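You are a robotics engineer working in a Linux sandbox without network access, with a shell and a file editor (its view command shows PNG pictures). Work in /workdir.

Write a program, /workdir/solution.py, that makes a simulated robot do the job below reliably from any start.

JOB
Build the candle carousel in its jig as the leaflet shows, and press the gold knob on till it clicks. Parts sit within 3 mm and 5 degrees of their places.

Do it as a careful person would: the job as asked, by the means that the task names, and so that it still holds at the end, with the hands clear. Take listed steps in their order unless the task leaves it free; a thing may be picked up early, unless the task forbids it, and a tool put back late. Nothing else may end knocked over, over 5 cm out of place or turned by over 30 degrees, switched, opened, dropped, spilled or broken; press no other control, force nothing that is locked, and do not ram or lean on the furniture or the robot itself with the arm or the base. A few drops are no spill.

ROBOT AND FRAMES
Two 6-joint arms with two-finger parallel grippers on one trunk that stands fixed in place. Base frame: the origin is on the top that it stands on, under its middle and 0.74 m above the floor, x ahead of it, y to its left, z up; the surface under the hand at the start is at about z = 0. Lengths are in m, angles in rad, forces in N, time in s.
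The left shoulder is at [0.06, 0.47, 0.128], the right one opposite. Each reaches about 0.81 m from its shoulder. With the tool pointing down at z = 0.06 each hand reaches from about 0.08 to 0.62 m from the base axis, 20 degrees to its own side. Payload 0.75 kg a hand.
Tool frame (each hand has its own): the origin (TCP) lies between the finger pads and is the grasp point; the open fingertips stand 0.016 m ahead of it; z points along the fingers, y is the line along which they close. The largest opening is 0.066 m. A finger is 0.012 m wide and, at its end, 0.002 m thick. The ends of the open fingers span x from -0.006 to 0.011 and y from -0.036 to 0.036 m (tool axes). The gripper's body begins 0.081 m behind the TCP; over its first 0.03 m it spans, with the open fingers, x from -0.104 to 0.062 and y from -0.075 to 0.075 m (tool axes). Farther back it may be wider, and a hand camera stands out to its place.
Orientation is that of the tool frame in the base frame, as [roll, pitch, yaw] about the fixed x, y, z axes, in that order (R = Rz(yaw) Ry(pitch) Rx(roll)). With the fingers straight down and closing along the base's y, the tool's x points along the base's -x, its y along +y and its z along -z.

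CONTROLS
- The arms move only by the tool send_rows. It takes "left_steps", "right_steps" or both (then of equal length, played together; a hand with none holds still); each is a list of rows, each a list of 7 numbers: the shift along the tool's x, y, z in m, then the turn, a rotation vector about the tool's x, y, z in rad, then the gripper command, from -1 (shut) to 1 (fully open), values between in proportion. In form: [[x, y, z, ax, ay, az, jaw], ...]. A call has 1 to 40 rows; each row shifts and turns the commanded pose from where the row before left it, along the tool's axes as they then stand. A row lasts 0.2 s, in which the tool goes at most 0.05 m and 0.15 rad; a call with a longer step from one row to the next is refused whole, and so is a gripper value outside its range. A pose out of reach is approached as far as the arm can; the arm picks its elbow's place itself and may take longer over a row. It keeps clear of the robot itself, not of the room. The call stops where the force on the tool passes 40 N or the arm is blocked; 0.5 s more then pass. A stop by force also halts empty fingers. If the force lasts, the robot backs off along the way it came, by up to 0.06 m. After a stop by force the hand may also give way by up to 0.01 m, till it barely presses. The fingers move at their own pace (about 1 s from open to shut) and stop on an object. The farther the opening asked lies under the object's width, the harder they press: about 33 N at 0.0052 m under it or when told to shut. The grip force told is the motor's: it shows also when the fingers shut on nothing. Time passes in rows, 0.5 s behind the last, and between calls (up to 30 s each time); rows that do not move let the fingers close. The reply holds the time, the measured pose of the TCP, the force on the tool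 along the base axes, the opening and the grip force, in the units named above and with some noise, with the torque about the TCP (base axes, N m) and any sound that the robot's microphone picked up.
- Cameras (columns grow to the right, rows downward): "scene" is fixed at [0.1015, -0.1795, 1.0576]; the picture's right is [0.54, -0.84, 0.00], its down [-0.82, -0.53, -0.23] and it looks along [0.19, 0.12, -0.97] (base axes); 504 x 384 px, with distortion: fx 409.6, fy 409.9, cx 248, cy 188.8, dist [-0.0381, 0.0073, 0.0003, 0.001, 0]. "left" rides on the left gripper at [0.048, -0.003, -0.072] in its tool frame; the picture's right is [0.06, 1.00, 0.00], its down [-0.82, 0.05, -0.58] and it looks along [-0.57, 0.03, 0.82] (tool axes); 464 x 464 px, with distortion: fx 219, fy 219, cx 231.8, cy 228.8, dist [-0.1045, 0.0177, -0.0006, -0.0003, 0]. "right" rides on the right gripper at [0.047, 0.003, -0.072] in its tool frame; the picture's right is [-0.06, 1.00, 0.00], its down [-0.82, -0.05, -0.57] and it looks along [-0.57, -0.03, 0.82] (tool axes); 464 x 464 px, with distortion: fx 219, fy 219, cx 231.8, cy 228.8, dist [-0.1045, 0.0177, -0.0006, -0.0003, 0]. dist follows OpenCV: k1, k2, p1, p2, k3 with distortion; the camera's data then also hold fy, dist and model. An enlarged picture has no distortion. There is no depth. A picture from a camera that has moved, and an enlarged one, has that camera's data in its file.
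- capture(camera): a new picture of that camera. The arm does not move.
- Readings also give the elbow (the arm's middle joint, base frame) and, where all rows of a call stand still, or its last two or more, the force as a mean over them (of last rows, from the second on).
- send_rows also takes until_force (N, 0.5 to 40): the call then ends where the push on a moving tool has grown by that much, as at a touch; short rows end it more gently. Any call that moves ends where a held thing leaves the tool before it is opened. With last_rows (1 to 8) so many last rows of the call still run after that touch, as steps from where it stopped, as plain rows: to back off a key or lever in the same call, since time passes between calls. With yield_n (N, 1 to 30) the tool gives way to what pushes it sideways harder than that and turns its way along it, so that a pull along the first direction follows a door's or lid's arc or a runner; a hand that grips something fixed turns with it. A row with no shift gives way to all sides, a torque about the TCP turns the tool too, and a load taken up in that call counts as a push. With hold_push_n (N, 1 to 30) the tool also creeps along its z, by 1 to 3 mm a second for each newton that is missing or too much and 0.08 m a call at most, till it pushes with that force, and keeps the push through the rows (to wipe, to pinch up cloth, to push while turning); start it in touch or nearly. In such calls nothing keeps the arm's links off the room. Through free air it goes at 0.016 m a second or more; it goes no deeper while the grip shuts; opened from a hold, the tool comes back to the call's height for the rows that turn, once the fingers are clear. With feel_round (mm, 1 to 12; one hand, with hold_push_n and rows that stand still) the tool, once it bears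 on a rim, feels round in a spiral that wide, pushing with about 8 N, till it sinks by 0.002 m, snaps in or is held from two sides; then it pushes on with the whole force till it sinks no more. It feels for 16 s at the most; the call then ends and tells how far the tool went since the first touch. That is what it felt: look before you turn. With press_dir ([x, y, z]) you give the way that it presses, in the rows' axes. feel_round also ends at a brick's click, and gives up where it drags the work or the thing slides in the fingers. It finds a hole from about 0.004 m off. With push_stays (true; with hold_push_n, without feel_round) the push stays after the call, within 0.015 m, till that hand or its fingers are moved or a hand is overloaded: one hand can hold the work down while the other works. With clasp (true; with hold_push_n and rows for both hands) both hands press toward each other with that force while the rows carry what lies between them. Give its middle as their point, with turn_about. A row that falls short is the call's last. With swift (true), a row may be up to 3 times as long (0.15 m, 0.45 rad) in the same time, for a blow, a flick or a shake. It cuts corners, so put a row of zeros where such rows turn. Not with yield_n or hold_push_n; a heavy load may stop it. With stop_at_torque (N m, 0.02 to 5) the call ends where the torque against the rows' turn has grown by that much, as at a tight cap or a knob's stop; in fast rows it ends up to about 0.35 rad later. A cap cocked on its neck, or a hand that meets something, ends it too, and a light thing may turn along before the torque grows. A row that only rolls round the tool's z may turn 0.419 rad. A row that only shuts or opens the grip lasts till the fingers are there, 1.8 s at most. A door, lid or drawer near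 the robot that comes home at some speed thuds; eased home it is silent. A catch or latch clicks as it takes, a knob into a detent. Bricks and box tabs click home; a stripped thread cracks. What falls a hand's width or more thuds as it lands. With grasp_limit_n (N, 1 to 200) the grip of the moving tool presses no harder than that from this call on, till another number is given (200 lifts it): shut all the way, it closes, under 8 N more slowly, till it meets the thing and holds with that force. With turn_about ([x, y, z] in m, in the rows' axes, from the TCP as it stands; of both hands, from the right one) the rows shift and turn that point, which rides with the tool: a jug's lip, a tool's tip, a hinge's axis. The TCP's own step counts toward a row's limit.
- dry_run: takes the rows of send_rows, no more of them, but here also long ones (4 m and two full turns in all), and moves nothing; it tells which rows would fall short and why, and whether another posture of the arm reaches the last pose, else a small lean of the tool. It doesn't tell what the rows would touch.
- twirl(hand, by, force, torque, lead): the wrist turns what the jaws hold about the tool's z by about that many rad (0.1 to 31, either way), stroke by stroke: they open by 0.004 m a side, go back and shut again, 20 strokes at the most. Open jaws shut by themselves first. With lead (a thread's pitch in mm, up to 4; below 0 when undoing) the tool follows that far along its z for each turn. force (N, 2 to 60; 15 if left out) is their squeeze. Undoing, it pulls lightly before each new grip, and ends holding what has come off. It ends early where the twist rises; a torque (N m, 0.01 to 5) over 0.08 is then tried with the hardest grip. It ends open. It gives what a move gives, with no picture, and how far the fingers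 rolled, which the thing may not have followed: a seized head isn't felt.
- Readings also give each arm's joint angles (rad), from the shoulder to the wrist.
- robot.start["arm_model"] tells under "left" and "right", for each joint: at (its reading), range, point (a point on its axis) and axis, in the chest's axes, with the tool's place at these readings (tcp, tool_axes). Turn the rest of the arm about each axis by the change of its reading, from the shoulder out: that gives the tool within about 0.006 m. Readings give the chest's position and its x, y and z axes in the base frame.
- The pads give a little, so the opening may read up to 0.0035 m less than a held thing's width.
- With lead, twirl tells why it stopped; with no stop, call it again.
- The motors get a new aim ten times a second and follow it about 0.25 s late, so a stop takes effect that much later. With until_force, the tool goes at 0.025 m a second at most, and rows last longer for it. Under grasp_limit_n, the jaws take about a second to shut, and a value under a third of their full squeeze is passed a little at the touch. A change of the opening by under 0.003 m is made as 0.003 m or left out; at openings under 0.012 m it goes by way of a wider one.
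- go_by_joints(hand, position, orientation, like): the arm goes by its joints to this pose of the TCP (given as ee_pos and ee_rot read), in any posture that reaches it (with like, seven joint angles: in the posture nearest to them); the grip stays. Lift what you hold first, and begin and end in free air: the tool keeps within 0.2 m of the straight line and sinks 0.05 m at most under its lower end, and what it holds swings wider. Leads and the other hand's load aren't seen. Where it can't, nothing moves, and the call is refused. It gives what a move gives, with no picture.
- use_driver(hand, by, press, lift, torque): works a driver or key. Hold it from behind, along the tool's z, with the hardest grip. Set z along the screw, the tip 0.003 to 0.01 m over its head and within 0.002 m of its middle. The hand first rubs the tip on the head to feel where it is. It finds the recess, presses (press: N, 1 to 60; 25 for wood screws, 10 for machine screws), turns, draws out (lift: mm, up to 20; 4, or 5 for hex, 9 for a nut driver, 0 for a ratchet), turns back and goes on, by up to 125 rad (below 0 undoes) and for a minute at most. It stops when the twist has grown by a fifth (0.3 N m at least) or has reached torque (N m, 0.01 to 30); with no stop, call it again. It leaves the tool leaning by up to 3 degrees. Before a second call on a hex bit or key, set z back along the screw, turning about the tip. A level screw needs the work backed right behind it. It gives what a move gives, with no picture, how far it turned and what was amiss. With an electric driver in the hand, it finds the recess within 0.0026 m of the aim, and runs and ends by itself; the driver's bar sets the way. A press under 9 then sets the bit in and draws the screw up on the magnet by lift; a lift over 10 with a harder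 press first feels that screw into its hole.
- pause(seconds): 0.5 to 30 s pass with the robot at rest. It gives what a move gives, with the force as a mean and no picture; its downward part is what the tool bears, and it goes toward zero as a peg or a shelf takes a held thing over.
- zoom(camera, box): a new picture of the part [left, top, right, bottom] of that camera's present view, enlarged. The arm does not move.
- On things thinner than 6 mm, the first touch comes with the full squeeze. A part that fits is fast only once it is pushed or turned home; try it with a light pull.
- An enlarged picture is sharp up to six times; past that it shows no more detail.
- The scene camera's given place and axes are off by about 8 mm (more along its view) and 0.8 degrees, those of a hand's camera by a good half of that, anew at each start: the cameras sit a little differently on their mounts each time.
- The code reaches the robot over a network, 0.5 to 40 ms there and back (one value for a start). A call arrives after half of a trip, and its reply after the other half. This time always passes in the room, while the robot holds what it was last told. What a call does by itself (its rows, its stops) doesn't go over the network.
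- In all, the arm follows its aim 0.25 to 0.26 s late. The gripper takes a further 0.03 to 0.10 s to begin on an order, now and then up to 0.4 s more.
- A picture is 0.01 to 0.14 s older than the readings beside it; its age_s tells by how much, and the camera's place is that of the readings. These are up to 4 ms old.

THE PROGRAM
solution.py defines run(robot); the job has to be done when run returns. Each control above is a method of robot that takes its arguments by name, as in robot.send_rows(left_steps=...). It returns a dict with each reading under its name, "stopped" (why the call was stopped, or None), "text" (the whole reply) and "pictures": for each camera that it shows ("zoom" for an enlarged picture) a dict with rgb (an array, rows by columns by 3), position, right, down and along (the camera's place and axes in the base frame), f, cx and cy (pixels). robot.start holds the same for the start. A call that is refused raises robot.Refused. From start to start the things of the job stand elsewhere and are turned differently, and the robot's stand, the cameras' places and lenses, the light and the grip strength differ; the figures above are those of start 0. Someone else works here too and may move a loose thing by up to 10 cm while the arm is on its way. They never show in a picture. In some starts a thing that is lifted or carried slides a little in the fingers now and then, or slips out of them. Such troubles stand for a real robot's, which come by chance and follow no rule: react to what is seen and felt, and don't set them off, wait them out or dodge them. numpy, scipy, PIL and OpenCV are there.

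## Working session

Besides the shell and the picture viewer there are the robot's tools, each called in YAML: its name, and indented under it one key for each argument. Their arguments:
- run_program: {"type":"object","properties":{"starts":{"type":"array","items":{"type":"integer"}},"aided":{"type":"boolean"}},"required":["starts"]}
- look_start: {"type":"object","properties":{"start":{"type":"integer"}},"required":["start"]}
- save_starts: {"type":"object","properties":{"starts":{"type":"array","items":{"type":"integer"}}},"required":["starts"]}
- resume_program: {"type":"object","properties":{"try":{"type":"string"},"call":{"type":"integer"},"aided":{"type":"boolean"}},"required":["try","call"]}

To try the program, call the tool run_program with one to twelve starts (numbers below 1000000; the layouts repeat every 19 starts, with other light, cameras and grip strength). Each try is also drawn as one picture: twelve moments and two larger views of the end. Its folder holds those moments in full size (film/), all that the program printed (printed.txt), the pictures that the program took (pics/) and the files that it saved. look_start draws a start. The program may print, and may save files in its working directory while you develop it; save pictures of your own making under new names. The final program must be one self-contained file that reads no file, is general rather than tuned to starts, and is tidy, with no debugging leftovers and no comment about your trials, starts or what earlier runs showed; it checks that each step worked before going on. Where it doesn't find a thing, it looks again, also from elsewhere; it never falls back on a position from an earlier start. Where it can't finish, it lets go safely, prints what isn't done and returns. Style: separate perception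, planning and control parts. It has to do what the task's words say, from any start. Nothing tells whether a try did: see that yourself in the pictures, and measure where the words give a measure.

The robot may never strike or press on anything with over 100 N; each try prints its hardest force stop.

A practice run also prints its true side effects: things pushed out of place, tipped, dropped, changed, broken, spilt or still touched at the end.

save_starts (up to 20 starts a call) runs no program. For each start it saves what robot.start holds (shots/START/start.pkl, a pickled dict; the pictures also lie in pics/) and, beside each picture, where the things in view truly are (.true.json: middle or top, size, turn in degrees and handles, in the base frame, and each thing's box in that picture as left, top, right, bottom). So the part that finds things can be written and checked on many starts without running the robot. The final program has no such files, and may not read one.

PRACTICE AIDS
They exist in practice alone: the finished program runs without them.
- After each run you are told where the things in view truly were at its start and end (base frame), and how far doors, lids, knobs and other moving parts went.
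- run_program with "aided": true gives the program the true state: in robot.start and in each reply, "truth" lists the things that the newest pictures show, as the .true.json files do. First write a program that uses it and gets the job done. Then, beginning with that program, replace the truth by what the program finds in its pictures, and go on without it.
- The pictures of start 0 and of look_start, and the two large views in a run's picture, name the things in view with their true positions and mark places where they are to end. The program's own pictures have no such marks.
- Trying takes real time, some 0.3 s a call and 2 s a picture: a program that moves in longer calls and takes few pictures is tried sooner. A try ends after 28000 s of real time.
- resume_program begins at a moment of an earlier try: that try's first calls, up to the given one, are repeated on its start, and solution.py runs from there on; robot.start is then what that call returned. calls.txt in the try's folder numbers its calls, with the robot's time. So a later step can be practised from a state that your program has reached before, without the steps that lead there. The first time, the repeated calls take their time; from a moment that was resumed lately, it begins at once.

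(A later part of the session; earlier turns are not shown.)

```bash
cd /workdir; cat src/j_fit.py src/k_job.py; echo ------; cat dev/x3.py dev/dbg.py dev/build.py dev/ed.py
```

```text
# ======================================================================================
# Assembly: taking one part to its seat
# ======================================================================================

IN_HAND = doubt(4, (0.6, 3, 0.6))    # in the tool's axes: a held part can turn only about the pads
SET_DOWN = doubt(3, (3, 3, 5))
SEATED = {TURNTABLE: doubt((0.4, 0.4, 0.3), (0.3, 0.3, 5)), PILLAR: doubt(0.3, 0.15)}
RUN_UP = 14 * MM
SEEN = 0.35    # the least support of a part that counts as seen


def squared(kind, in_hand):
    """A part's pose in the tool frame, turned so that its sides lie flat against the pads."""
    across = in_hand[1, :3]
    flat = unit(across * ((0, 1, 0) if kind is BAR else (1, 1, 0)))
    rot = in_hand[:3, :3] @ swing(flat, across)
    return frame(rot, PAD - rot @ apply(inverse(in_hand), PAD))


class Fitter:
    """Picks parts up and sets them into their seats, checking each move by eye."""

    def __init__(self, bench):
        self.bench = bench
        self.planner = Planner(bench, least_gap=MM, least_slack=-0.1)

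    def make(self, move):
        self.pick(move.hand, move.part, move.tool)
        self.place(move.hand, move.seat)

    def inspect(self, hand, part, reach):
        """Fits a loose part, which may be off by the reach, in the hand's pictures."""
        bench, kind, lens, before = self.bench, part.kind, hand.lens(), part.pose
        views = [bench.view(hand, lens), bench.view(hand, lens, apply(before, kind.centre), kind.size + reach)]
        part.pose = best_place(views[1], kind, [before], [t for t in bench.things if t is not part], reach)[0]
        doubts = {part: resting_doubt(part)}
        fit(views[:1], bench.things, doubts, (6, 4), expected={part: before})
        fit(views, bench.things, doubts, (6, 4, 3, 2), expected={part: before})
        if part.support < SEEN or norm(apply(part.pose, kind.centre) - apply(before, kind.centre)) > reach:
            part.pose = before
            raise Trouble(f"the {kind.name} isn't where it was")

    def pick(self, hand, part, tool):
        """Grips a loose part and lifts it. The first look is from above its top, as it may have been moved."""
        bench, kind, planned = self.bench, part.kind, part.pose

        def goal():
            return part.aligned(planned) @ inverse(planned) @ tool

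        hand.asked_opening = min(kind.width + 2 * ENTRY_SLACK, FULL_OPENING)
        rise = max(kind.height + 25 * MM - backed(tool, APPROACH)[2, 3], 25 * MM)
        bench.go(hand, hand.arm.joints(raised(backed(tool, APPROACH), rise)))
        self.inspect(hand, part, 10 * MM)
        hand.line(backed(goal(), APPROACH))
        approach = Approach(hand, goal(), -RUN_UP * tool[:3, 2])
        self.inspect(hand, part, 6 * MM)
        for _ in range(2):
            approach.run(backed(goal(), 18 * MM))
        self.inspect(hand, part, 4 * MM)
        for _ in range(4):
            arrived = approach.run(goal())
            miss = np.abs(apply(inverse(goal()) @ hand.tool, PAD) - PAD)
            if not arrived or (miss < np.array([1.5, 1.0, 1.5]) * MM).all():
                break
        print("reached", twist_between(goal(), hand.tool) / doubt(1, 1))
        if norm(miss) > 4 * MM:
            raise Trouble(f"the fingers don't get round the {kind.name}")
        hand.relax()
        hand.grip(0.0)
        print("gripped", kind.name, hand.side, hand.opening)
        if not kind.least_width - 3.5 * MM < hand.opening < kind.width + 1.5 * MM:
            raise Trouble(f"the grip on the {kind.name} is wrong")
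        hand.held, hand.in_hand = part, inverse(hand.tool) @ part.pose
        self.lift(hand)
        self.watch(hand)

    def lift(self, hand):
        """Raises the held part straight up till it is clear of what it stood in or on."""
        room, heights = self.bench.room(hand, other_arm=False), lift_of(hand.held.kind) + np.arange(6) * 8 * MM
        joints = hand.arm.joints(np.array([raised(hand.tool, height) for height in heights]))
        clear = np.minimum(room.gaps(joints)[:, 0], 6 * MM) - (slack(joints) < -0.1)
        hand.line(raised(hand.tool, heights[clear.argmax()]), 8 * MM)

    def views_of(self, part, hands):
        """Whole pictures from the hands, and enlarged ones of the part's feet."""
        bench, kind = self.bench, part.kind
        lenses = {hand: hand.lens() for hand in hands if hand}
        wide = [bench.view(hand, lens) for hand, lens in lenses.items()]
        sights = [(foot + 5 * MM * UP, min(kind.radius, 0.02 if kind is BAR else 0.03) + 0.02) for foot in kind.feet]
        close = []
        for hand, lens in lenses.items():
            whole = [(kind.centre, kind.size)] if kind.height > 0.05 and hand is not hands[0] else []
            close += [bench.view(hand, lens, apply(part.pose, point), radius) for point, radius in sights + whole]
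        return wide, close

    def observe(self, part, hands, seat, doubts, expected, guesses):
        """Fits a part in the hands' pictures, starting from the likeliest of the guesses. At a
        seat, the cameras' places and what carries the seat are fitted along with it."""
        bench = self.bench
        wide, close = self.views_of(part, hands)
        doubts, expected, anchors = {part: doubts}, {part: expected}, []
        if seat and not isinstance(seat, Spot):
            anchors = [bench.base]
            for view in wide:
                doubts[view.lens], expected[view.lens] = LENS_DOUBT, view.lens.pose
            for carrier in bench.seated(TURNTABLE) + bench.seated(PILLAR):
                if carrier in seat.carriers or (part.kind is BAR and carrier.kind is TURNTABLE):
                    doubts[carrier] = SEATED[carrier.kind]
                    expected[carrier] = carrier.seat.pose_for(carrier.kind, carrier.pose)
        scores = likelihoods(wide, part, guesses, bench.things, 2.0)
        steps = norm(apply(guesses, part.kind.centre) - apply(part.pose, part.kind.centre))
        near = steps + 0.05 * norm(twist_between(part.pose, guesses)[:, 3:]) < 3.5 * MM
        if scores.max() > scores[near].max() + 0.06:
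            print("slid", twist_between(part.pose, guesses[scores.argmax()]) / doubt(1, 1), scores.max(), scores[near].max())
            expected[part] = guesses[scores.argmax()] @ inverse(part.pose) @ expected[part]
            part.pose = guesses[scores.argmax()]
        fit(wide, bench.things, doubts, (10, 6, 4), anchors, expected)
        fit(wide + close, bench.things, doubts, (6, 4, 3, 2), anchors, expected)
        bench.reseat()
        if seat:
            print("watch", apply(inverse(seat.pose), part.point(0)) / MM, "lean", part.pose[:2, 2] / DEG, np.array(seat.offset(part)) / MM, f"{part.support:.2f}",
                  hands[0].link.reply[hands[0].side + "_ft_force"], hands[0].opening)

    def watch(self, hand, seat=None, helper=None):
        """Finds how the held part sits in the fingers, where it may have slid or turned."""
        part, tool = hand.held, hand.tool
        if hand.empty:
            raise Trouble(f"the {part.kind.name} has slipped out")
        part.pose, pad = tool @ hand.in_hand, apply(tool, PAD)
        drops = np.arange(-4 * MM, part.point(part.kind.height)[2] - pad[2] + 9 * MM, MM)
        guesses = [frame(turn(angle * tool[:3, 1]), pad - drop * UP) @ shifted(part.pose, -pad)
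                   for drop in drops for angle in np.arange(-12, 13, 1.5) * DEG]
        self.observe(part, [hand, helper], seat, firmness(IN_HAND, tool[:3, :3]),
                     tool @ squared(part.kind, hand.in_hand), np.array(guesses))
        if part.support > SEEN:
            hand.in_hand = inverse(tool) @ part.pose

    def post_helper(self, hand, seat):
        """Puts the other hand where its camera sees the seat's mouth from the side; None if it can't."""
        bench, helper, kind = self.bench, self.bench.other(hand), hand.held.kind
        target = apply(seat.pose, seat.gates[-1, 0] * UP)
        own = unit((hand.arm.lens(hand.joints)[:3, 3] - target)[:2])
        around = np.array([(9, 0, 5), (-9, 0, 5), (0, 9, 5), (0, -9, 5), (0, 0, 25), (0, 0, 45)]) * MM
        points = target + ((kind.feet @ seat.pose[:3, :3].T)[:, None] + around).reshape(-1, 3)
        scene = [thing for thing in bench.things if thing is not hand.held] + hand.bodies()

        def merit(joints):
            eyes = helper.arm.lens(joints)[:, :3, 3]
            across = np.abs(unit((eyes - target)[:, :2]) @ (own[1], -own[0]))
            return (3 * bench.visibility(helper, joints, points, scene) + across - 5 * norm(eyes - target)
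                    - unit(eyes - target)[:, 2] - 0.15 * norm((joints - helper.joints) * LEVERS))

        helper.asked_opening = FULL_OPENING
        for joints in bench.viewpoints(helper, target, (0.14, 0.4), (8, 45), merit, gap=0.04)[:3]:
            corners = bench.route(helper, joints)
            if corners is not None:
                helper.travel(corners)
                return helper
        return None

    def holding(self, hand, seat, height):
        """The tool pose that holds the part upright at a height over its seat."""
        return seat.pose_for(hand.held.kind, hand.tool @ hand.in_hand, height) @ inverse(hand.in_hand)

    def place(self, hand, seat):
        """Carries the held part to its seat, lowers it in, lets go and checks that it sits."""
        bench, part, kind = self.bench, hand.held, hand.held.kind
        merit, tool = self.planner.placing(self.planner.room(hand, kind, EXIT_SLACK), kind, seat, inverse(hand.in_hand))
        if merit == -np.inf:
            raise Trouble(f"the {kind.name} can't be seated with this grip")
        bench.go(hand, hand.arm.joints(raised(tool, seat.mouth + hover_of(kind))))
        part.pose = hand.tool @ hand.in_hand
        helper = None if isinstance(seat, Spot) else self.post_helper(hand, seat)
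        self.watch(hand, seat, helper)
        self.lower(hand, seat, helper)
        self.release(hand)
        guesses = np.array([raised(part.pose, height) for height in np.arange(-3, 15) * MM])
        self.observe(part, [hand, helper], seat, SET_DOWN, part.pose, guesses)
        if part.support < SEEN or not (isinstance(seat, Spot) or seat.holds(part)):
            raise Trouble(f"the {kind.name} doesn't sit right")
        if isinstance(seat, Spot):
            part.pose = frame(swing(part.pose[:3, 2], UP) @ part.pose[:3, :3], part.pose[:3, 3] * (1, 1, 0))
        else:
            part.pose, part.seat = seat.pose_for(kind, part.pose), seat

    def release(self, hand):
        """Opens the fingers as far as there is room for, and draws the hand back."""
        kind, slacks = hand.held.kind, np.linspace(EXIT_SLACK, ENTRY_SLACK + 2 * MM, 5)
        joints = hand.arm.joints(np.array([backed(hand.tool, APPROACH * share) for share in (0, 0.3, 0.6, 1)]))
        clear = [min(self.planner.room(hand, kind, beside).gaps(joints)[:, 0].min(), beside) for beside in slacks]
        hand.relax()
        hand.grip(kind.width + 2 * slacks[np.argmax(clear)])
        hand.held = None
        hand.line(backed(hand.tool, APPROACH), 6 * MM)

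    def lower(self, hand, seat, helper):
        """Lines the part up just above each gate, lowers it through and pushes it home. What is
        done next depends on where the part is seen to be."""
        part, lined, stuck, misses = hand.held, None, False, 0
        approach = Approach(hand, self.holding(hand, seat, seat.mouth), RUN_UP * UP)
        while misses < 10:
            beside, height = seat.offset(part)
            ahead = [gate for gate in seat.gates if height > gate[0] - 1.5 * MM or beside > 4 * MM]
            if not ahead and not stuck:
                if self.push_home(hand, seat, helper, approach):
                    return
                stuck, misses = True, misses + 2
                continue
            gate, play = ahead[0] if ahead else seat.gates[-1]
            above = self.holding(hand, seat, gate + 3 * MM)
            if lined == gate and beside < play * (1 + misses / 4):
                print("enter", gate / MM)
                approach.go_on(self.holding(hand, seat, max(gate - 4 * MM, 0)))
                lined, misses = None, misses + (gate == seat.gates[-1, 0])
            elif approach.runs and lined is None and height > gate + 1.5 * MM and gate < seat.mouth:
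                approach.go_on(above)
                lined = gate
            else:
                approach.settle(above, apply(hand.in_hand, part.kind.feet), 0.7 * play)
                lined, stuck, misses = gate, False, misses + (lined == gate)
            self.watch(hand, seat, helper)
        raise Trouble(f"the {part.kind.name} doesn't go in")

    def push_home(self, hand, seat, helper, approach):
        """Lowers the part the rest of the way, and tells whether it got there."""
        part = hand.held
        hand.heard = ""
        approach.go_on(self.holding(hand, seat, 0.0))
        if part.kind is KNOB and not isinstance(seat, Spot):
            return self.press(hand, seat, helper, approach)
        for _ in range(3):
            self.watch(hand, seat, helper)
            if seat.offset(part)[1] < 1.2 * MM or approach.load() > 9:
                break
            approach.push(self.holding(hand, seat, 0.0), 3)
        return seat.offset(part)[1] < 1.5 * MM

    def press(self, hand, seat, helper, approach):
        """Presses the knob straight down, harder and harder, till it clicks."""
        goal = self.holding(hand, seat, 0.0)
        for _ in range(25):
            if "click" in hand.heard or approach.load() > 30:
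                break
            approach.push(goal, 3)
            print("press", approach.load(), hand.force, (apply(hand.tool, PAD) - apply(goal, PAD)) / MM)
        self.watch(hand, seat, helper)
        return "click" in hand.heard or seat.offset(hand.held)[1] < 1.5 * MM
# ======================================================================================
# Assembly: the whole job
# ======================================================================================

class Job:
    def __init__(self, robot):
        self.bench = Bench(robot)
        self.scout, self.fitter = Scout(self.bench), Fitter(self.bench)

    def next_step(self):
        """The first kind of part that has empty seats, and those seats; or None."""
        for kind, seats in leaflet_steps(self.bench):
            taken = [part.seat.pose[:3, 3] for part in self.bench.seated(kind)]
            empty = [seat for seat in seats if all(norm(seat.pose[:3, 3] - place) > 0.01 for place in taken)]
            if empty:
                return kind, empty
        return None

    def build(self):
        bench, planner = self.bench, Planner(self.bench)
        bench.wake()
        bench.calibrate()
        self.scout.survey()
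        to_judge = [KNOB, FAN, BAR]
        while step := self.next_step():
            try:
                move = planner.move_aside(to_judge.pop(0)) if to_judge else planner.move(bench.loose(step[0]), step[1])
                if move:
                    print("=====", move.part.kind.name, move.hand.side, 180 - lean_of(move.tool) / DEG, (move.tool[2, 3] - move.part.pose[2, 3]) / MM, type(move.seat).__name__, bench.link.reply["t"])
                    self.fitter.make(move)
            except Trouble as trouble:
                print("!!!!!", trouble)
                if "where it was" not in str(trouble):
                    raise
                self.scout.find_again(move.part)
        for hand in bench.hands:
            bench.park(hand)
------
def _tiles(b):
    D=[]
    def keep(cam,pic,pose): D.append(dict(cam=cam,pic=pic,pose=pose,joints=[h.joints for h in b.hands]))
    pic=b.link.picture("scene"); keep("scene",pic,lens_in(pic)); wide=View(pic,Body([],lens_in(pic)))
    for c in [b.base.point(0)]+[np.array([x,y,.02]) for x in (.12,.32,.52) for y in np.arange(-.5,.51,.2)]:
        px,d=wide.project(c); half=.16/d*wide.focal[0]*wide.size/wide.size[1]
        if wide.inside(px,-30):
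            px=np.clip(px,half,wide.size-half-1); p=b.link.picture("scene",[int(v) for v in np.r_[px-half,px+half]]); keep("scene",p,lens_in(p))
    for h,sg in zip(b.hands,(1,-1)):
        for tgt in ((.2,.3*sg,0),(.48,.3*sg,0),(.3,0,0)):
            tgt=np.array(tgt)
            J=b.viewpoints(h,tgt,(.33,.45),(40,80),lambda j:-2*norm(h.arm.lens(j)[:,:2,3]-tgt[:2])-.3*norm((j-h.joints)*LEVERS))
            b.go(h,J[0]); L=h.lens(); keep(h.side,h.view(L).pic,L.pose); keep(h.side,h.view(L,tgt,.16).pic,L.pose)
        b.park(h)
    pickle.dump(dict(D=D,base=b.base.pose,arms=[(h.arm.errors,h.arm.given_mount) for h in b.hands],things=[(t.kind.name,t.pose) for t in b.things]),open("survey.pkl","wb"))
def _survey(s):
    b=s.bench; n=len(b.things)
    for cam in ("scene","left","right"): truth_parts(b,truth_of(b.link.call("capture",camera=cam)))
    b.surveyed=False; _tiles(b); b.surveyed=True
    b.things.append(Part(LEAFLET,standing(.65,b.base.pose[1,3]-.02)))
def _again(s,part):
    b=s.bench; b.things.remove(part)
    for h in b.hands: b.park(h)
    truth_parts(b,[t for t in truth_of(b.link.call("capture",camera="scene")) if NAMES.get(t["name"],[0])[0] is part.kind])
Scout.survey,Scout.find_again=_survey,_again
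def run(robot):
    j=Job(robot)
    try: j.build(); print("DONE")
    except Exception as e:
        import traceback; print(traceback.format_exc()[-700:])
    finally: save()
# ---- development hooks
import pickle, time, sys
np.set_printoptions(precision=2, suppress=True, linewidth=200)
_fit, _N, FITS = fit, [0], []
def _overlay(view, traces):
    im = view.rgb.astype(np.uint8)[..., ::-1].copy()
    for t in traces:
        if t.view is view:
            t.update(); ok = t.met() & (t.weight > .1)
            for p, o in zip(t.pixels, ok):
                cv2.circle(im, tuple(int(x) for x in p * 16), 12, (255, 120, 0) if o else (255, 0, 255), -1, cv2.LINE_AA, 4)
    return im
def fit(views, scene, doubts, reaches, anchors=(), expected=None):
    before = {b: b.pose for b in doubts}
    traces = _fit(views, scene, doubts, reaches, anchors, expected)
    if reaches[-1] <= 2:
        _N[0] += 1
        name = lambda b: b.kind.name if hasattr(b, "kind") else "fingers" if b.solids else "lens"
        print(f"  fit {_N[0]} {sys._getframe(1).f_code.co_name}:", "; ".join(
            f"{name(b)} {b.support:.2f}" + (f" {twist_between((expected or before).get(b, before[b]), b.pose) / doubt(1, 1)}" if b in doubts else "") for b in [*doubts, *anchors]))
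        cv2.imwrite(f"fit{_N[0]:03d}.jpg", np.hstack([cv2.resize(_overlay(v, traces), (464, 464)) for v in views]), [1, 88])
        FITS.append(dict(n=_N[0], views=[dict(pic=v.pic, lens=id(v.lens), pose=v.lens.pose, riders=[(r.solids is PALM, len(r.solids), r.solids[0].corners[0, 1], r.pose) for r in v.riders]) for v in views],
                         scene=[(name(b), b.pose, b in doubts, b in anchors) for b in scene]))
    return traces
_vinit = View.__init__
def _vi(self, picture, lens, riders=()):
    _vinit(self, picture, lens, riders); self.pic = picture
View.__init__ = _vi
SENDS=[]
_send=Hand.send
def _s(self,commands,**o):
    q0,c0,t0=self.joints,self.command,self.link.reply["t"]
    try: _send(self,commands,**o)
    finally: SENDS.append(dict(side=self.side,q0=q0,c0=c0,t0=t0,cmds=np.array(commands),c=self.command,q=self.joints,t=self.link.reply["t"],by=sys._getframe(1).f_code.co_name,held=self.held and self.held.kind.name,w=self.opening,g=self.link.reply[self.side+"_grasp_force"],f=self.link.reply[self.side+"_ft_force"]))
Hand.send=_s
def save():
    pickle.dump(SENDS, open("sends.pkl", "wb"))
    pickle.dump(FITS, open("fits.pkl", "wb"))
NAMES = {"spindle turntable": (TURNTABLE, 30), "snowman figure": (SNOWMAN, 0), "taper candle": (CANDLE, 0), "turned pillar": (PILLAR, 0),
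         "bridge bar": (BAR, 0), "fan wheel": (FAN, 0), "spindle knob": (KNOB, 0)}
import builtins
_log = open("log.txt", "w", buffering=1)
def print(*a, **k): builtins.print(*a, **k, file=_log)
def truth_parts(bench, truth):
    for t in truth:
        if t["name"] in NAMES:
            kind, dy = NAMES[t["name"]]
            p = Part(kind, standing(*t["centre"][:2], t["foot_top_z"][0], (t["yaw"] + dy) * DEG))
            p.pose=shifted(p.pose,bench.base.point(0)-(.33,round((bench.base.point(0)[1]-.02)/.05)*.05+.02,0))
            if not any(o.kind is kind and norm(o.point(0) - p.point(0)) < .012 for o in bench.things):
                bench.things.append(p)
                if kind in (CANDLE, PILLAR): bench.things.append(Part(RACK, standing(*p.pose[:2,3], 0, 90 * DEG)))
    bench.surveyed = True
def truth_of(reply):
    t = reply["truth"]
    return t["things"] if isinstance(t, dict) else t

_call,_KEYS=Link.call,set()
import re
def _c(self,name,**a):
    r=_call(self,name,**a)
    new=set(r)-_KEYS; _KEYS.update(r)
    lines=[l for l in r.get("text","").split("\n") if re.sub(r"[-\d.]+","",l)[:28] not in _KEYS]; _KEYS.update(re.sub(r"[-\d.]+","",l)[:28] for l in lines)
    if new or lines or r.get("sound") or r.get("sounds"): print("TEXT",name,new,[l[:150] for l in lines],r.get("sound"),r.get("sounds"))
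    return r
Link.call=_c
import glob,sys
s=''
for f in sorted(glob.glob('/workdir/src/*.py')): s+=open(f).read().rstrip('\n')+'\n\n\n'
for h in sys.argv[1:]: s+=open(f'/workdir/dev/{h}.py').read()+'\n\n'
open('/workdir/solution.py','w').write(s.rstrip('\n')+'\n')
print(s.count('\n'),'lines')
def sub(f,a,b,n=1):
    f='/workdir/src/'+f; s=open(f).read(); assert s.count(a)==n,(f,a,s.count(a)); open(f,'w').write(s.replace(a,b))
def between(f,a,b,new):
    f='/workdir/src/'+f; s=open(f).read(); assert s.count(a)==1,(f,a,s.count(a)); i=s.index(a); j=s.index(b,i) if b else len(s); open(f,'w').write(s[:i]+new+s[j:])
```

```bash
cd /workdir; ls runs/*/survey.pkl; cat dev/tools.py; cat dev/tl.sh dev/lg.sh; python3 dev/build.py dbg x3; du -sh runs; df -h . | tail -1
```

```text
runs/021_start0/survey.pkl
runs/021_start12/survey.pkl
runs/021_start13/survey.pkl
runs/021_start15/survey.pkl
runs/021_start6/survey.pkl
runs/022_start19/survey.pkl
runs/022_start20/survey.pkl
runs/022_start22/survey.pkl
runs/022_start23/survey.pkl
runs/022_start24/survey.pkl
runs/022_start27/survey.pkl
runs/022_start29/survey.pkl
runs/022_start33/survey.pkl
runs/022_start35/survey.pkl
runs/022_start36/survey.pkl
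import pickle,sys,os,glob,time,json
G={}
def load(*names):
    fs=sorted(glob.glob('/workdir/src/*.py'))
    for f in fs:
        if not names or os.path.basename(f)[0] in names: exec(compile(open(f).read(),f,'exec'),G)
    return G
import numpy as np,cv2
np.set_printoptions(precision=2,suppress=True,linewidth=200)
def camT(p):
    M=np.eye(4);R=np.c_[p['right'],p['down'],p['along']];u,_,v=np.linalg.svd(R);M[:3,:3]=u@v;M[:3,3]=p['position'];return M
def overlay(view,traces,sc=2,found=True):
    im=cv2.resize(view.rgb.astype(np.uint8)[...,::-1],None,fx=sc,fy=sc,interpolation=cv2.INTER_CUBIC).copy()
    for t in traces:
        if t.view is not view: continue
        t.update()
        ok=(np.abs(t.misses()[0])<1.2)&(t.weight>.1) if hasattr(t,'found') and found else np.ones(len(t.pixels),bool)
        for p,o,pl in zip(t.pixels,ok,t.plain):
            cv2.circle(im,tuple(int(x) for x in ((p+.5)*sc-.5)*16),int(16*max(1,sc*.6)),((255,255,0) if pl else (255,0,0)) if o else (255,0,255),-1,cv2.LINE_AA,4)
    return im
def mont(ims,cols,out='/workdir/out/m.png'):
    H=max(i.shape[0] for i in ims);W=max(i.shape[1] for i in ims)
    ims=[np.pad(i,((0,H-i.shape[0]),(0,W-i.shape[1]),(0,0))) for i in ims]
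    while len(ims)%cols: ims.append(ims[0]*0)
    cv2.imwrite(out,np.vstack([np.hstack(ims[r:r+cols]) for r in range(0,len(ims),cols)]))
def logpics(run):
    return [e for e in pickle.load(open(f'/workdir/runs/{run}/log.pkl','rb')) if e['tag']=='pic']
def runpic(run,n):
    f=glob.glob(f'/workdir/runs/{run}/pics/{n}*.png')[0]
    p={k:(np.array(v) if isinstance(v,list) else v) for k,v in json.load(open(f[:-4]+'.json')).items()}
    p['rgb']=cv2.imread(f)[...,::-1].copy();return p
def adjust(groups,make,P,keys,reaches=(4,3,2,2,2),sig=1.0):
    """groups: list of (views,scene,[bodies using the shape]); refines P[keys] jointly with poses"""
    from scipy.spatial import cKDTree
    g=G
    for reach in reaches:
        A=np.eye(len(keys))/sig**2;b=np.zeros(len(keys))
        sol=make(P); per=[make({**P,k:P[k]+1e-3}) for k in keys]
        for views,scene,bodies in groups:
            for bd in bodies: bd.solids=sol
            trs=g['fit'](views,scene,(reach,))
            free=list({id(v.lens):v.lens for v in views}.values())+list(scene); free=[f for f in free if f.doubt is not None]
            n=6*len(free); H=np.zeros((n+len(keys),)*2); h=np.zeros(n+len(keys))
            for i,f in enumerate(free): H[6*i:6*i+6,6*i:6*i+6]=np.diag(f.doubt**-2.)
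            for t in trs:
                miss,slope,pts=t.misses(); w=t.weight/(1+(miss/(reach/2.5))**2)**2
                J=np.zeros((len(miss),len(h)))
                for f,sg in((t.body,1),(t.view.lens,-1)):
                    if f in free: i=free.index(f);J[:,6*i:6*i+6]=sg*np.c_[slope,np.cross(pts-f.pose[:3,3],slope)]
                if t.body in bodies:
                    eye=g['apply'](g['inverse'](t.body.pose),t.view.eye); sp=5*max(np.linalg.norm(eye),.08)/t.view.focal[0]
                    E=lambda S:np.vstack([s.edges(eye,sp)[0] for s in S if s.traced])
                    p0=E(sol); p0=p0[cKDTree(p0).query(t.points)[1]]
                    for j,S in enumerate(per):
                        p1=E(S); d=p1[cKDTree(p1).query(p0)[1]]-p0; d[np.linalg.norm(d,axis=1)>2e-5]=0
                        J[:,n+j]=((d@t.body.pose[:3,:3].T)*slope).sum(1)/1e-3
                H+=J.T@(J*w[:,None]);h+=J.T@(w*miss)
            K=np.linalg.solve(H[:n,:n],H[:n,n:]).T
            A+=H[n:,n:]-K@H[:n,n:]; b+=h[n:]-K@h[:n]
        d=np.linalg.solve(A,b)
        for k,x in zip(keys,d): P[k]+=x
    sd=np.sqrt(np.diag(np.linalg.inv(A)))
    print(' '.join(f'{k}={P[k]:.2f}({s:.2f})' for k,s in zip(keys,sd)))
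    for views,scene,bodies in groups:
        for bd in bodies: bd.solids=make(P)
COL=[(200,0,0),(0,140,0),(0,0,220),(0,160,200),(180,0,180),(120,120,120),(0,0,0),(200,200,0)]
def plot(series,w=500,h=260,title='',dots=False,lim=None):
    im=np.full((h,w,3),255,np.uint8)
    X=np.concatenate([np.asarray(s[0],float) for s in series]);Y=np.concatenate([np.asarray(s[1],float) for s in series])
    x0,x1,y0,y1=lim or (X.min(),X.max(),Y.min(),Y.max())
    f=lambda x,y:np.c_[35+(np.asarray(x)-x0)/(x1-x0+1e-12)*(w-45),h-18-(np.asarray(y)-y0)/(y1-y0+1e-12)*(h-35)].astype(np.int32)
    for ax,(a,b) in enumerate(((x0,x1),(y0,y1))):
        st=10**np.floor(np.log10((b-a)/3+1e-12)); st*=[1,2,5,10][np.searchsorted([1,2,5,10],(b-a)/9/st)]
        for t in np.arange(np.ceil(a/st),b/st+1e-9)*st:
            p=f([t,t],[y0,y1]) if ax==0 else f([x0,x1],[t,t]); cv2.line(im,tuple(map(int,p[0])),tuple(map(int,p[1])),(225,225,225))
            cv2.putText(im,f'{t:g}',(int(p[0][0])-8,h-4) if ax==0 else (2,int(p[0][1])+4),0,.35,(0,0,0))
    for i,s in enumerate(series):
        if dots:
            for p in f(*s[:2]): cv2.circle(im,tuple(map(int,p)),2,COL[i%8],-1)
        else: cv2.polylines(im,[f(*s[:2])],False,COL[i%8],1,cv2.LINE_AA)
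    cv2.putText(im,title,(40,12),0,.45,(0,0,0)); return im
sh /workdir/dev/lg.sh $1 | grep -v '^  File\|^    \|^Traceback\|^<run\|^$' | sed 's/\(\.[0-9]\)[0-9]\{5,\}/\1/g; s/  */ /g; s/\[ /[/g; s/ \]/]/g' | tail -$2
sed -n '/=====/,$p' /workdir/runs/$1/log.txt | grep -v "^  fit" | grep -v "^   run" | sed 's/sd \[[^]]*\]//' | cut -c1-130
2084 lines
8.9G	runs
/dev/vda        252G   11G   71G  13% /
```

run_program:
  starts: [2,7,9,11,18,0,12,15]
  aided: true

```text
start 2: the program ran to its end; ended at 1230 s after 1053 calls; force stops 0; side effects: carousel fan is still touched; carousel tip is still touched; picture: runs/023_start2/film.png
truly, at the start (base frame, m): spindle turntable middle [0.124, -0.016, 0.089], turned 31.0 degrees; snowman figure middle [0.282, 0.163, 0.028], turned 33.0 degrees; snowman figure middle [0.318, 0.252, 0.028], turned 74.0 degrees; snowman figure middle [0.182, 0.156, 0.028], turned 19.0 degrees; taper candle middle [0.46, -0.172, 0.038], turned -90.0 degrees; taper candle middle [0.46, -0.227, 0.038], turned -90.0 degrees; taper candle middle [0.46, -0.282, 0.038], turned -90.0 degrees; taper candle middle [0.46, -0.337, 0.038], turned -90.0 degrees; turned pillar middle [0.385, 0.193, 0.082], turned -90.0 degrees; turned pillar middle [0.385, 0.127, 0.082], turned -90.0 degrees; bridge bar middle [0.515, 0.222, 0.006], turned 115.0 degrees; fan wheel middle [0.283, -0.298, 0.013], turned -136.0 degrees; spindle knob middle [0.527, 0.003, 0.018], turned -47.0 degrees; carousel base middle [0.33, -0.03, 0.024], turned -90.0 degrees; carousel leaflet middle [0.679, -0.03, 0.133], turned -90.0 degrees; ball knob middle [0.352, 0.435, 0.01], turned 0.0 degrees
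truly, at the end (base frame, m): spindle turntable middle [0.33, -0.03, 0.115], turned -6.0 degrees; snowman figure middle [0.305, -0.012, 0.062], turned 173.0 degrees; snowman figure middle [0.327, -0.061, 0.062], turned 2.0 degrees; taper candle middle [0.392, -0.093, 0.056], turned -83.0 degrees; taper candle middle [0.268, 0.031, 0.056], turned 173.0 degrees; taper candle middle [0.268, -0.093, 0.056], turned -128.0 degrees; turned pillar middle [0.33, 0.04, 0.084], turned 13.0 degrees; turned pillar middle [0.33, -0.1, 0.084], turned -30.0 degrees; bridge bar middle [0.33, -0.03, 0.153], turned 90.0 degrees; fan wheel middle [0.33, -0.029, 0.18], turned 144.0 degrees; spindle knob middle [0.33, -0.029, 0.211], turned 169.0 degrees; carousel base middle [0.33, -0.03, 0.024], turned -90.0 degrees; carousel leaflet middle [0.679, -0.03, 0.133], turned -90.0 degrees

start 7: the simulator could not run this start; take another

start 9: the simulator could not run this start; take another

start 11: the program ran to its end; ended at 1302 s after 1071 calls; force stops 0; side effects: carousel fan is still touched; carousel tip is still touched; picture: runs/023_start11/film.png
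truly, at the start (base frame, m): spindle turntable middle [0.252, 0.064, 0.089], turned -67.0 degrees; snowman figure middle [0.254, 0.272, 0.028], turned -9.0 degrees; snowman figure middle [0.467, -0.1, 0.028], turned -96.0 degrees; taper candle middle [0.46, -0.272, 0.038], turned -90.0 degrees; taper candle middle [0.46, -0.327, 0.038], turned -90.0 degrees; taper candle middle [0.46, -0.382, 0.038], turned -90.0 degrees; taper candle middle [0.46, -0.437, 0.038], turned -90.0 degrees; turned pillar middle [0.385, 0.093, 0.082], turned -90.0 degrees; turned pillar middle [0.385, 0.027, 0.082], turned -90.0 degrees; bridge bar middle [0.452, 0.202, 0.006], turned 151.0 degrees; fan wheel middle [0.24, -0.344, 0.013], turned -1.0 degrees; spindle knob middle [0.474, -0.167, 0.018], turned 110.0 degrees; carousel base middle [0.33, -0.13, 0.024], turned -90.0 degrees; ball knob middle [0.352, 0.335, 0.01], turned 0.0 degrees; carousel leaflet middle [0.679, -0.13, 0.133], turned -90.0 degrees; ball knob middle [0.296, 0.335, 0.01], turned 0.0 degrees
truly, at the end (base frame, m): spindle turntable middle [0.33, -0.13, 0.115], turned -80.0 degrees; snowman figure middle [0.299, -0.135, 0.062], turned 150.0 degrees; snowman figure middle [0.34, -0.101, 0.062], turned -155.0 degrees; snowman figure middle [0.35, -0.154, 0.062], turned -82.0 degrees; taper candle middle [0.391, -0.068, 0.056], turned 143.0 degrees; taper candle middle [0.268, -0.192, 0.056], turned -30.0 degrees; taper candle middle [0.392, -0.192, 0.056], turned 172.0 degrees; taper candle middle [0.268, -0.069, 0.056], turned -23.0 degrees; turned pillar middle [0.33, -0.06, 0.084], turned -180.0 degrees; turned pillar middle [0.33, -0.2, 0.084], turned 24.0 degrees; bridge bar middle [0.33, -0.13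, 0.153], turned -90.0 degrees; fan wheel middle [0.33, -0.13, 0.18], turned 121.0 degrees; spindle knob middle [0.33, -0.13, 0.211], turned -117.0 degrees; carousel base middle [0.33, -0.13, 0.024], turned -90.0 degrees; carousel leaflet middle [0.679, -0.13, 0.133], turned -90.0 degrees; ball knob middle [0.352, 0.335, 0.01], turned 0.0 degrees

start 18: the program did not end by itself; ended at 925 s after 832 calls; force stops 0; side effects: none; picture: runs/023_start18/film.png
truly, at the start (base frame, m): spindle turntable middle [0.19, 0.122, 0.089], turned -90.0 degrees; snowman figure middle [0.162, -0.126, 0.028], turned -138.0 degrees; snowman figure middle [0.272, 0.214, 0.028], turned 151.0 degrees; snowman figure middle [0.167, -0.06, 0.028], turned 91.0 degrees; taper candle middle [0.46, -0.272, 0.038], turned -90.0 degrees; taper candle middle [0.46, -0.327, 0.038], turned -90.0 degrees; taper candle middle [0.46, -0.382, 0.038], turned -90.0 degrees; taper candle middle [0.46, -0.437, 0.038], turned -90.0 degrees; turned pillar middle [0.385, 0.093, 0.082], turned -90.0 degrees; turned pillar middle [0.385, 0.027, 0.082], turned -90.0 degrees; bridge bar middle [0.498, -0.019, 0.013], turned 113.0 degrees; fan wheel middle [0.186, -0.333, 0.013], turned -176.0 degrees; spindle knob middle [0.526, -0.214, 0.018], turned 91.0 degrees; carousel base middle [0.33, -0.13, 0.024], turned -90.0 degrees; ball knob middle [0.352, 0.335, 0.01], turned 0.0 degrees; ball knob middle [0.296, 0.335, 0.01], turned 0.0 degrees
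truly, at the end (base frame, m): spindle turntable middle [0.33, -0.13, 0.115], turned -124.0 degrees; snowman figure middle [0.328, -0.161, 0.062], turned 161.0 degrees; snowman figure middle [0.358, -0.116, 0.062], turned -143.0 degrees; snowman figure middle [0.304, -0.113, 0.062], turned -148.0 degrees; taper candle middle [0.392, -0.068, 0.056], turned -38.0 degrees; taper candle middle [0.268, -0.192, 0.056], turned -53.0 degrees; taper candle middle [0.268, -0.069, 0.056], turned 45.0 degrees; taper candle middle [0.392, -0.192, 0.056], turned 180.0 degrees; turned pillar middle [0.33, -0.06, 0.084], turned 180.0 degrees; turned pillar middle [0.33, -0.2, 0.084], turned 22.0 degrees; bridge bar middle [0.33, -0.13, 0.153], turned 90.0 degrees; fan wheel middle [0.181, -0.31, 0.013], turned 160.0 degrees; spindle knob middle [0.526, -0.214, 0.018], turned 91.0 degrees; carousel base middle [0.33, -0.13, 0.024], turned -90.0 degrees; carousel leaflet middle [0.662, -0.126, 0.133], turned -88.0 degrees

start 0: the program ran to its end; ended at 1359 s after 1151 calls; force stops 0; side effects: carousel fan is still touched; picture: runs/023_start0/film.png
truly, at the start (base frame, m): spindle turntable middle [0.285, 0.243, 0.089], turned -144.0 degrees; snowman figure middle [0.509, 0.026, 0.028], turned -11.0 degrees; snowman figure middle [0.475, -0.105, 0.028], turned -14.0 degrees; snowman figure middle [0.263, 0.069, 0.028], turned -56.0 degrees; taper candle middle [0.46, -0.272, 0.038], turned -90.0 degrees; taper candle middle [0.46, -0.327, 0.038], turned -90.0 degrees; taper candle middle [0.46, -0.382, 0.038], turned -90.0 degrees; taper candle middle [0.46, -0.437, 0.038], turned -90.0 degrees; turned pillar middle [0.385, 0.093, 0.082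], turned -90.0 degrees; turned pillar middle [0.385, 0.027, 0.082], turned -90.0 degrees; bridge bar middle [0.448, 0.226, 0.006], turned 49.0 degrees; fan wheel middle [0.161, -0.322, 0.013], turned -86.0 degrees; spindle knob middle [0.154, -0.149, 0.018], turned 63.0 degrees; carousel base middle [0.33, -0.13, 0.024], turned -90.0 degrees; ball knob middle [0.352, 0.335, 0.01], turned 0.0 degrees; ball knob middle [0.296, 0.335, 0.01], turned 0.0 degrees
truly, at the end (base frame, m): spindle turntable middle [0.328, -0.136, 0.134], turned -70.0 degrees; snowman figure middle [0.297, -0.151, 0.083], turned -68.0 degrees; snowman figure middle [0.331, -0.11, 0.079], turned -155.0 degrees; snowman figure middle [0.35, -0.16, 0.082], turned 81.0 degrees; taper candle middle [0.391, -0.069, 0.056], turned 136.0 degrees; taper candle middle [0.267, -0.193, 0.056], turned -24.0 degrees; taper candle middle [0.267, -0.068, 0.056], turned 60.0 degrees; turned pillar middle [0.329, -0.062, 0.084], turned -171.0 degrees; turned pillar middle [0.329, -0.202, 0.084], turned 34.0 degrees; bridge bar middle [0.329, -0.134, 0.153], turned 90.0 degrees; fan wheel middle [0.331, -0.129, 0.204], turned 59.0 degrees; spindle knob middle [0.154, -0.149, 0.018], turned 63.0 degrees; carousel base middle [0.329, -0.131, 0.024], turned -90.0 degrees; carousel leaflet middle [0.675, -0.106, 0.133], turned -91.0 degrees

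start 12: the simulator could not run this start; take another

start 15: the program ran to its end; ended at 1403 s after 1122 calls; force stops 0; side effects: none; picture: runs/023_start15/film.png
truly, at the start (base frame, m): spindle turntable middle [0.132, -0.038, 0.089], turned 43.0 degrees; snowman figure middle [0.255, 0.089, 0.028], turned 93.0 degrees; snowman figure middle [0.255, -0.035, 0.028], turned -174.0 degrees; snowman figure middle [0.523, -0.189, 0.028], turned 28.0 degrees; taper candle middle [0.46, -0.322, 0.038], turned -90.0 degrees; taper candle middle [0.46, -0.377, 0.038], turned -90.0 degrees; taper candle middle [0.46, -0.432, 0.038], turned -90.0 degrees; taper candle middle [0.46, -0.487, 0.038], turned -90.0 degrees; turned pillar middle [0.385, 0.043, 0.082], turned -90.0 degrees; turned pillar middle [0.385, -0.023, 0.082], turned -90.0 degrees; bridge bar middle [0.498, 0.135, 0.006], turned 13.0 degrees; fan wheel middle [0.272, -0.424, 0.013], turned -157.0 degrees; spindle knob middle [0.472, -0.133, 0.018], turned 146.0 degrees; tin roof middle [0.465, 0.41, 0.035], turned -90.0 degrees; square top frame middle [0.3, 0.41, 0.017], turned -90.0 degrees; lantern base middle [0.32, 0.61, 0.015], turned -90.0 degrees
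truly, at the end (base frame, m): spindle turntable middle [0.33, -0.179, 0.115], turned -50.0 degrees; snowman figure middle [0.307, -0.199, 0.062], turned 11.0 degrees; snowman figure middle [0.36, -0.19, 0.062], turned 1.0 degrees; snowman figure middle [0.325, -0.149, 0.062], turned -94.0 degrees; taper candle middle [0.269, -0.241, 0.056], turned 127.0 degrees; taper candle middle [0.269, -0.118, 0.056], turned -45.0 degrees; taper candle middle [0.393, -0.118, 0.056], turned 157.0 degrees; taper candle middle [0.393, -0.242, 0.056], turned 172.0 degrees; turned pillar middle [0.331, -0.109, 0.084], turned -82.0 degrees; turned pillar middle [0.331, -0.25, 0.084], turned 16.0 degrees; bridge bar middle [0.331, -0.179, 0.153], turned -90.0 degrees; fan wheel middle [0.331, -0.18, 0.18], turned 2.0 degrees; spindle knob middle [0.33, -0.179, 0.211], turned -161.0 degrees; square top frame middle [0.3, 0.41, 0.017], turned -90.0 degrees; tin roof middle [0.465, 0.41, 0.035], turned -90.0 degrees; ball knob middle [0.296, 0.285, 0.01], turned 0.0 degrees
```

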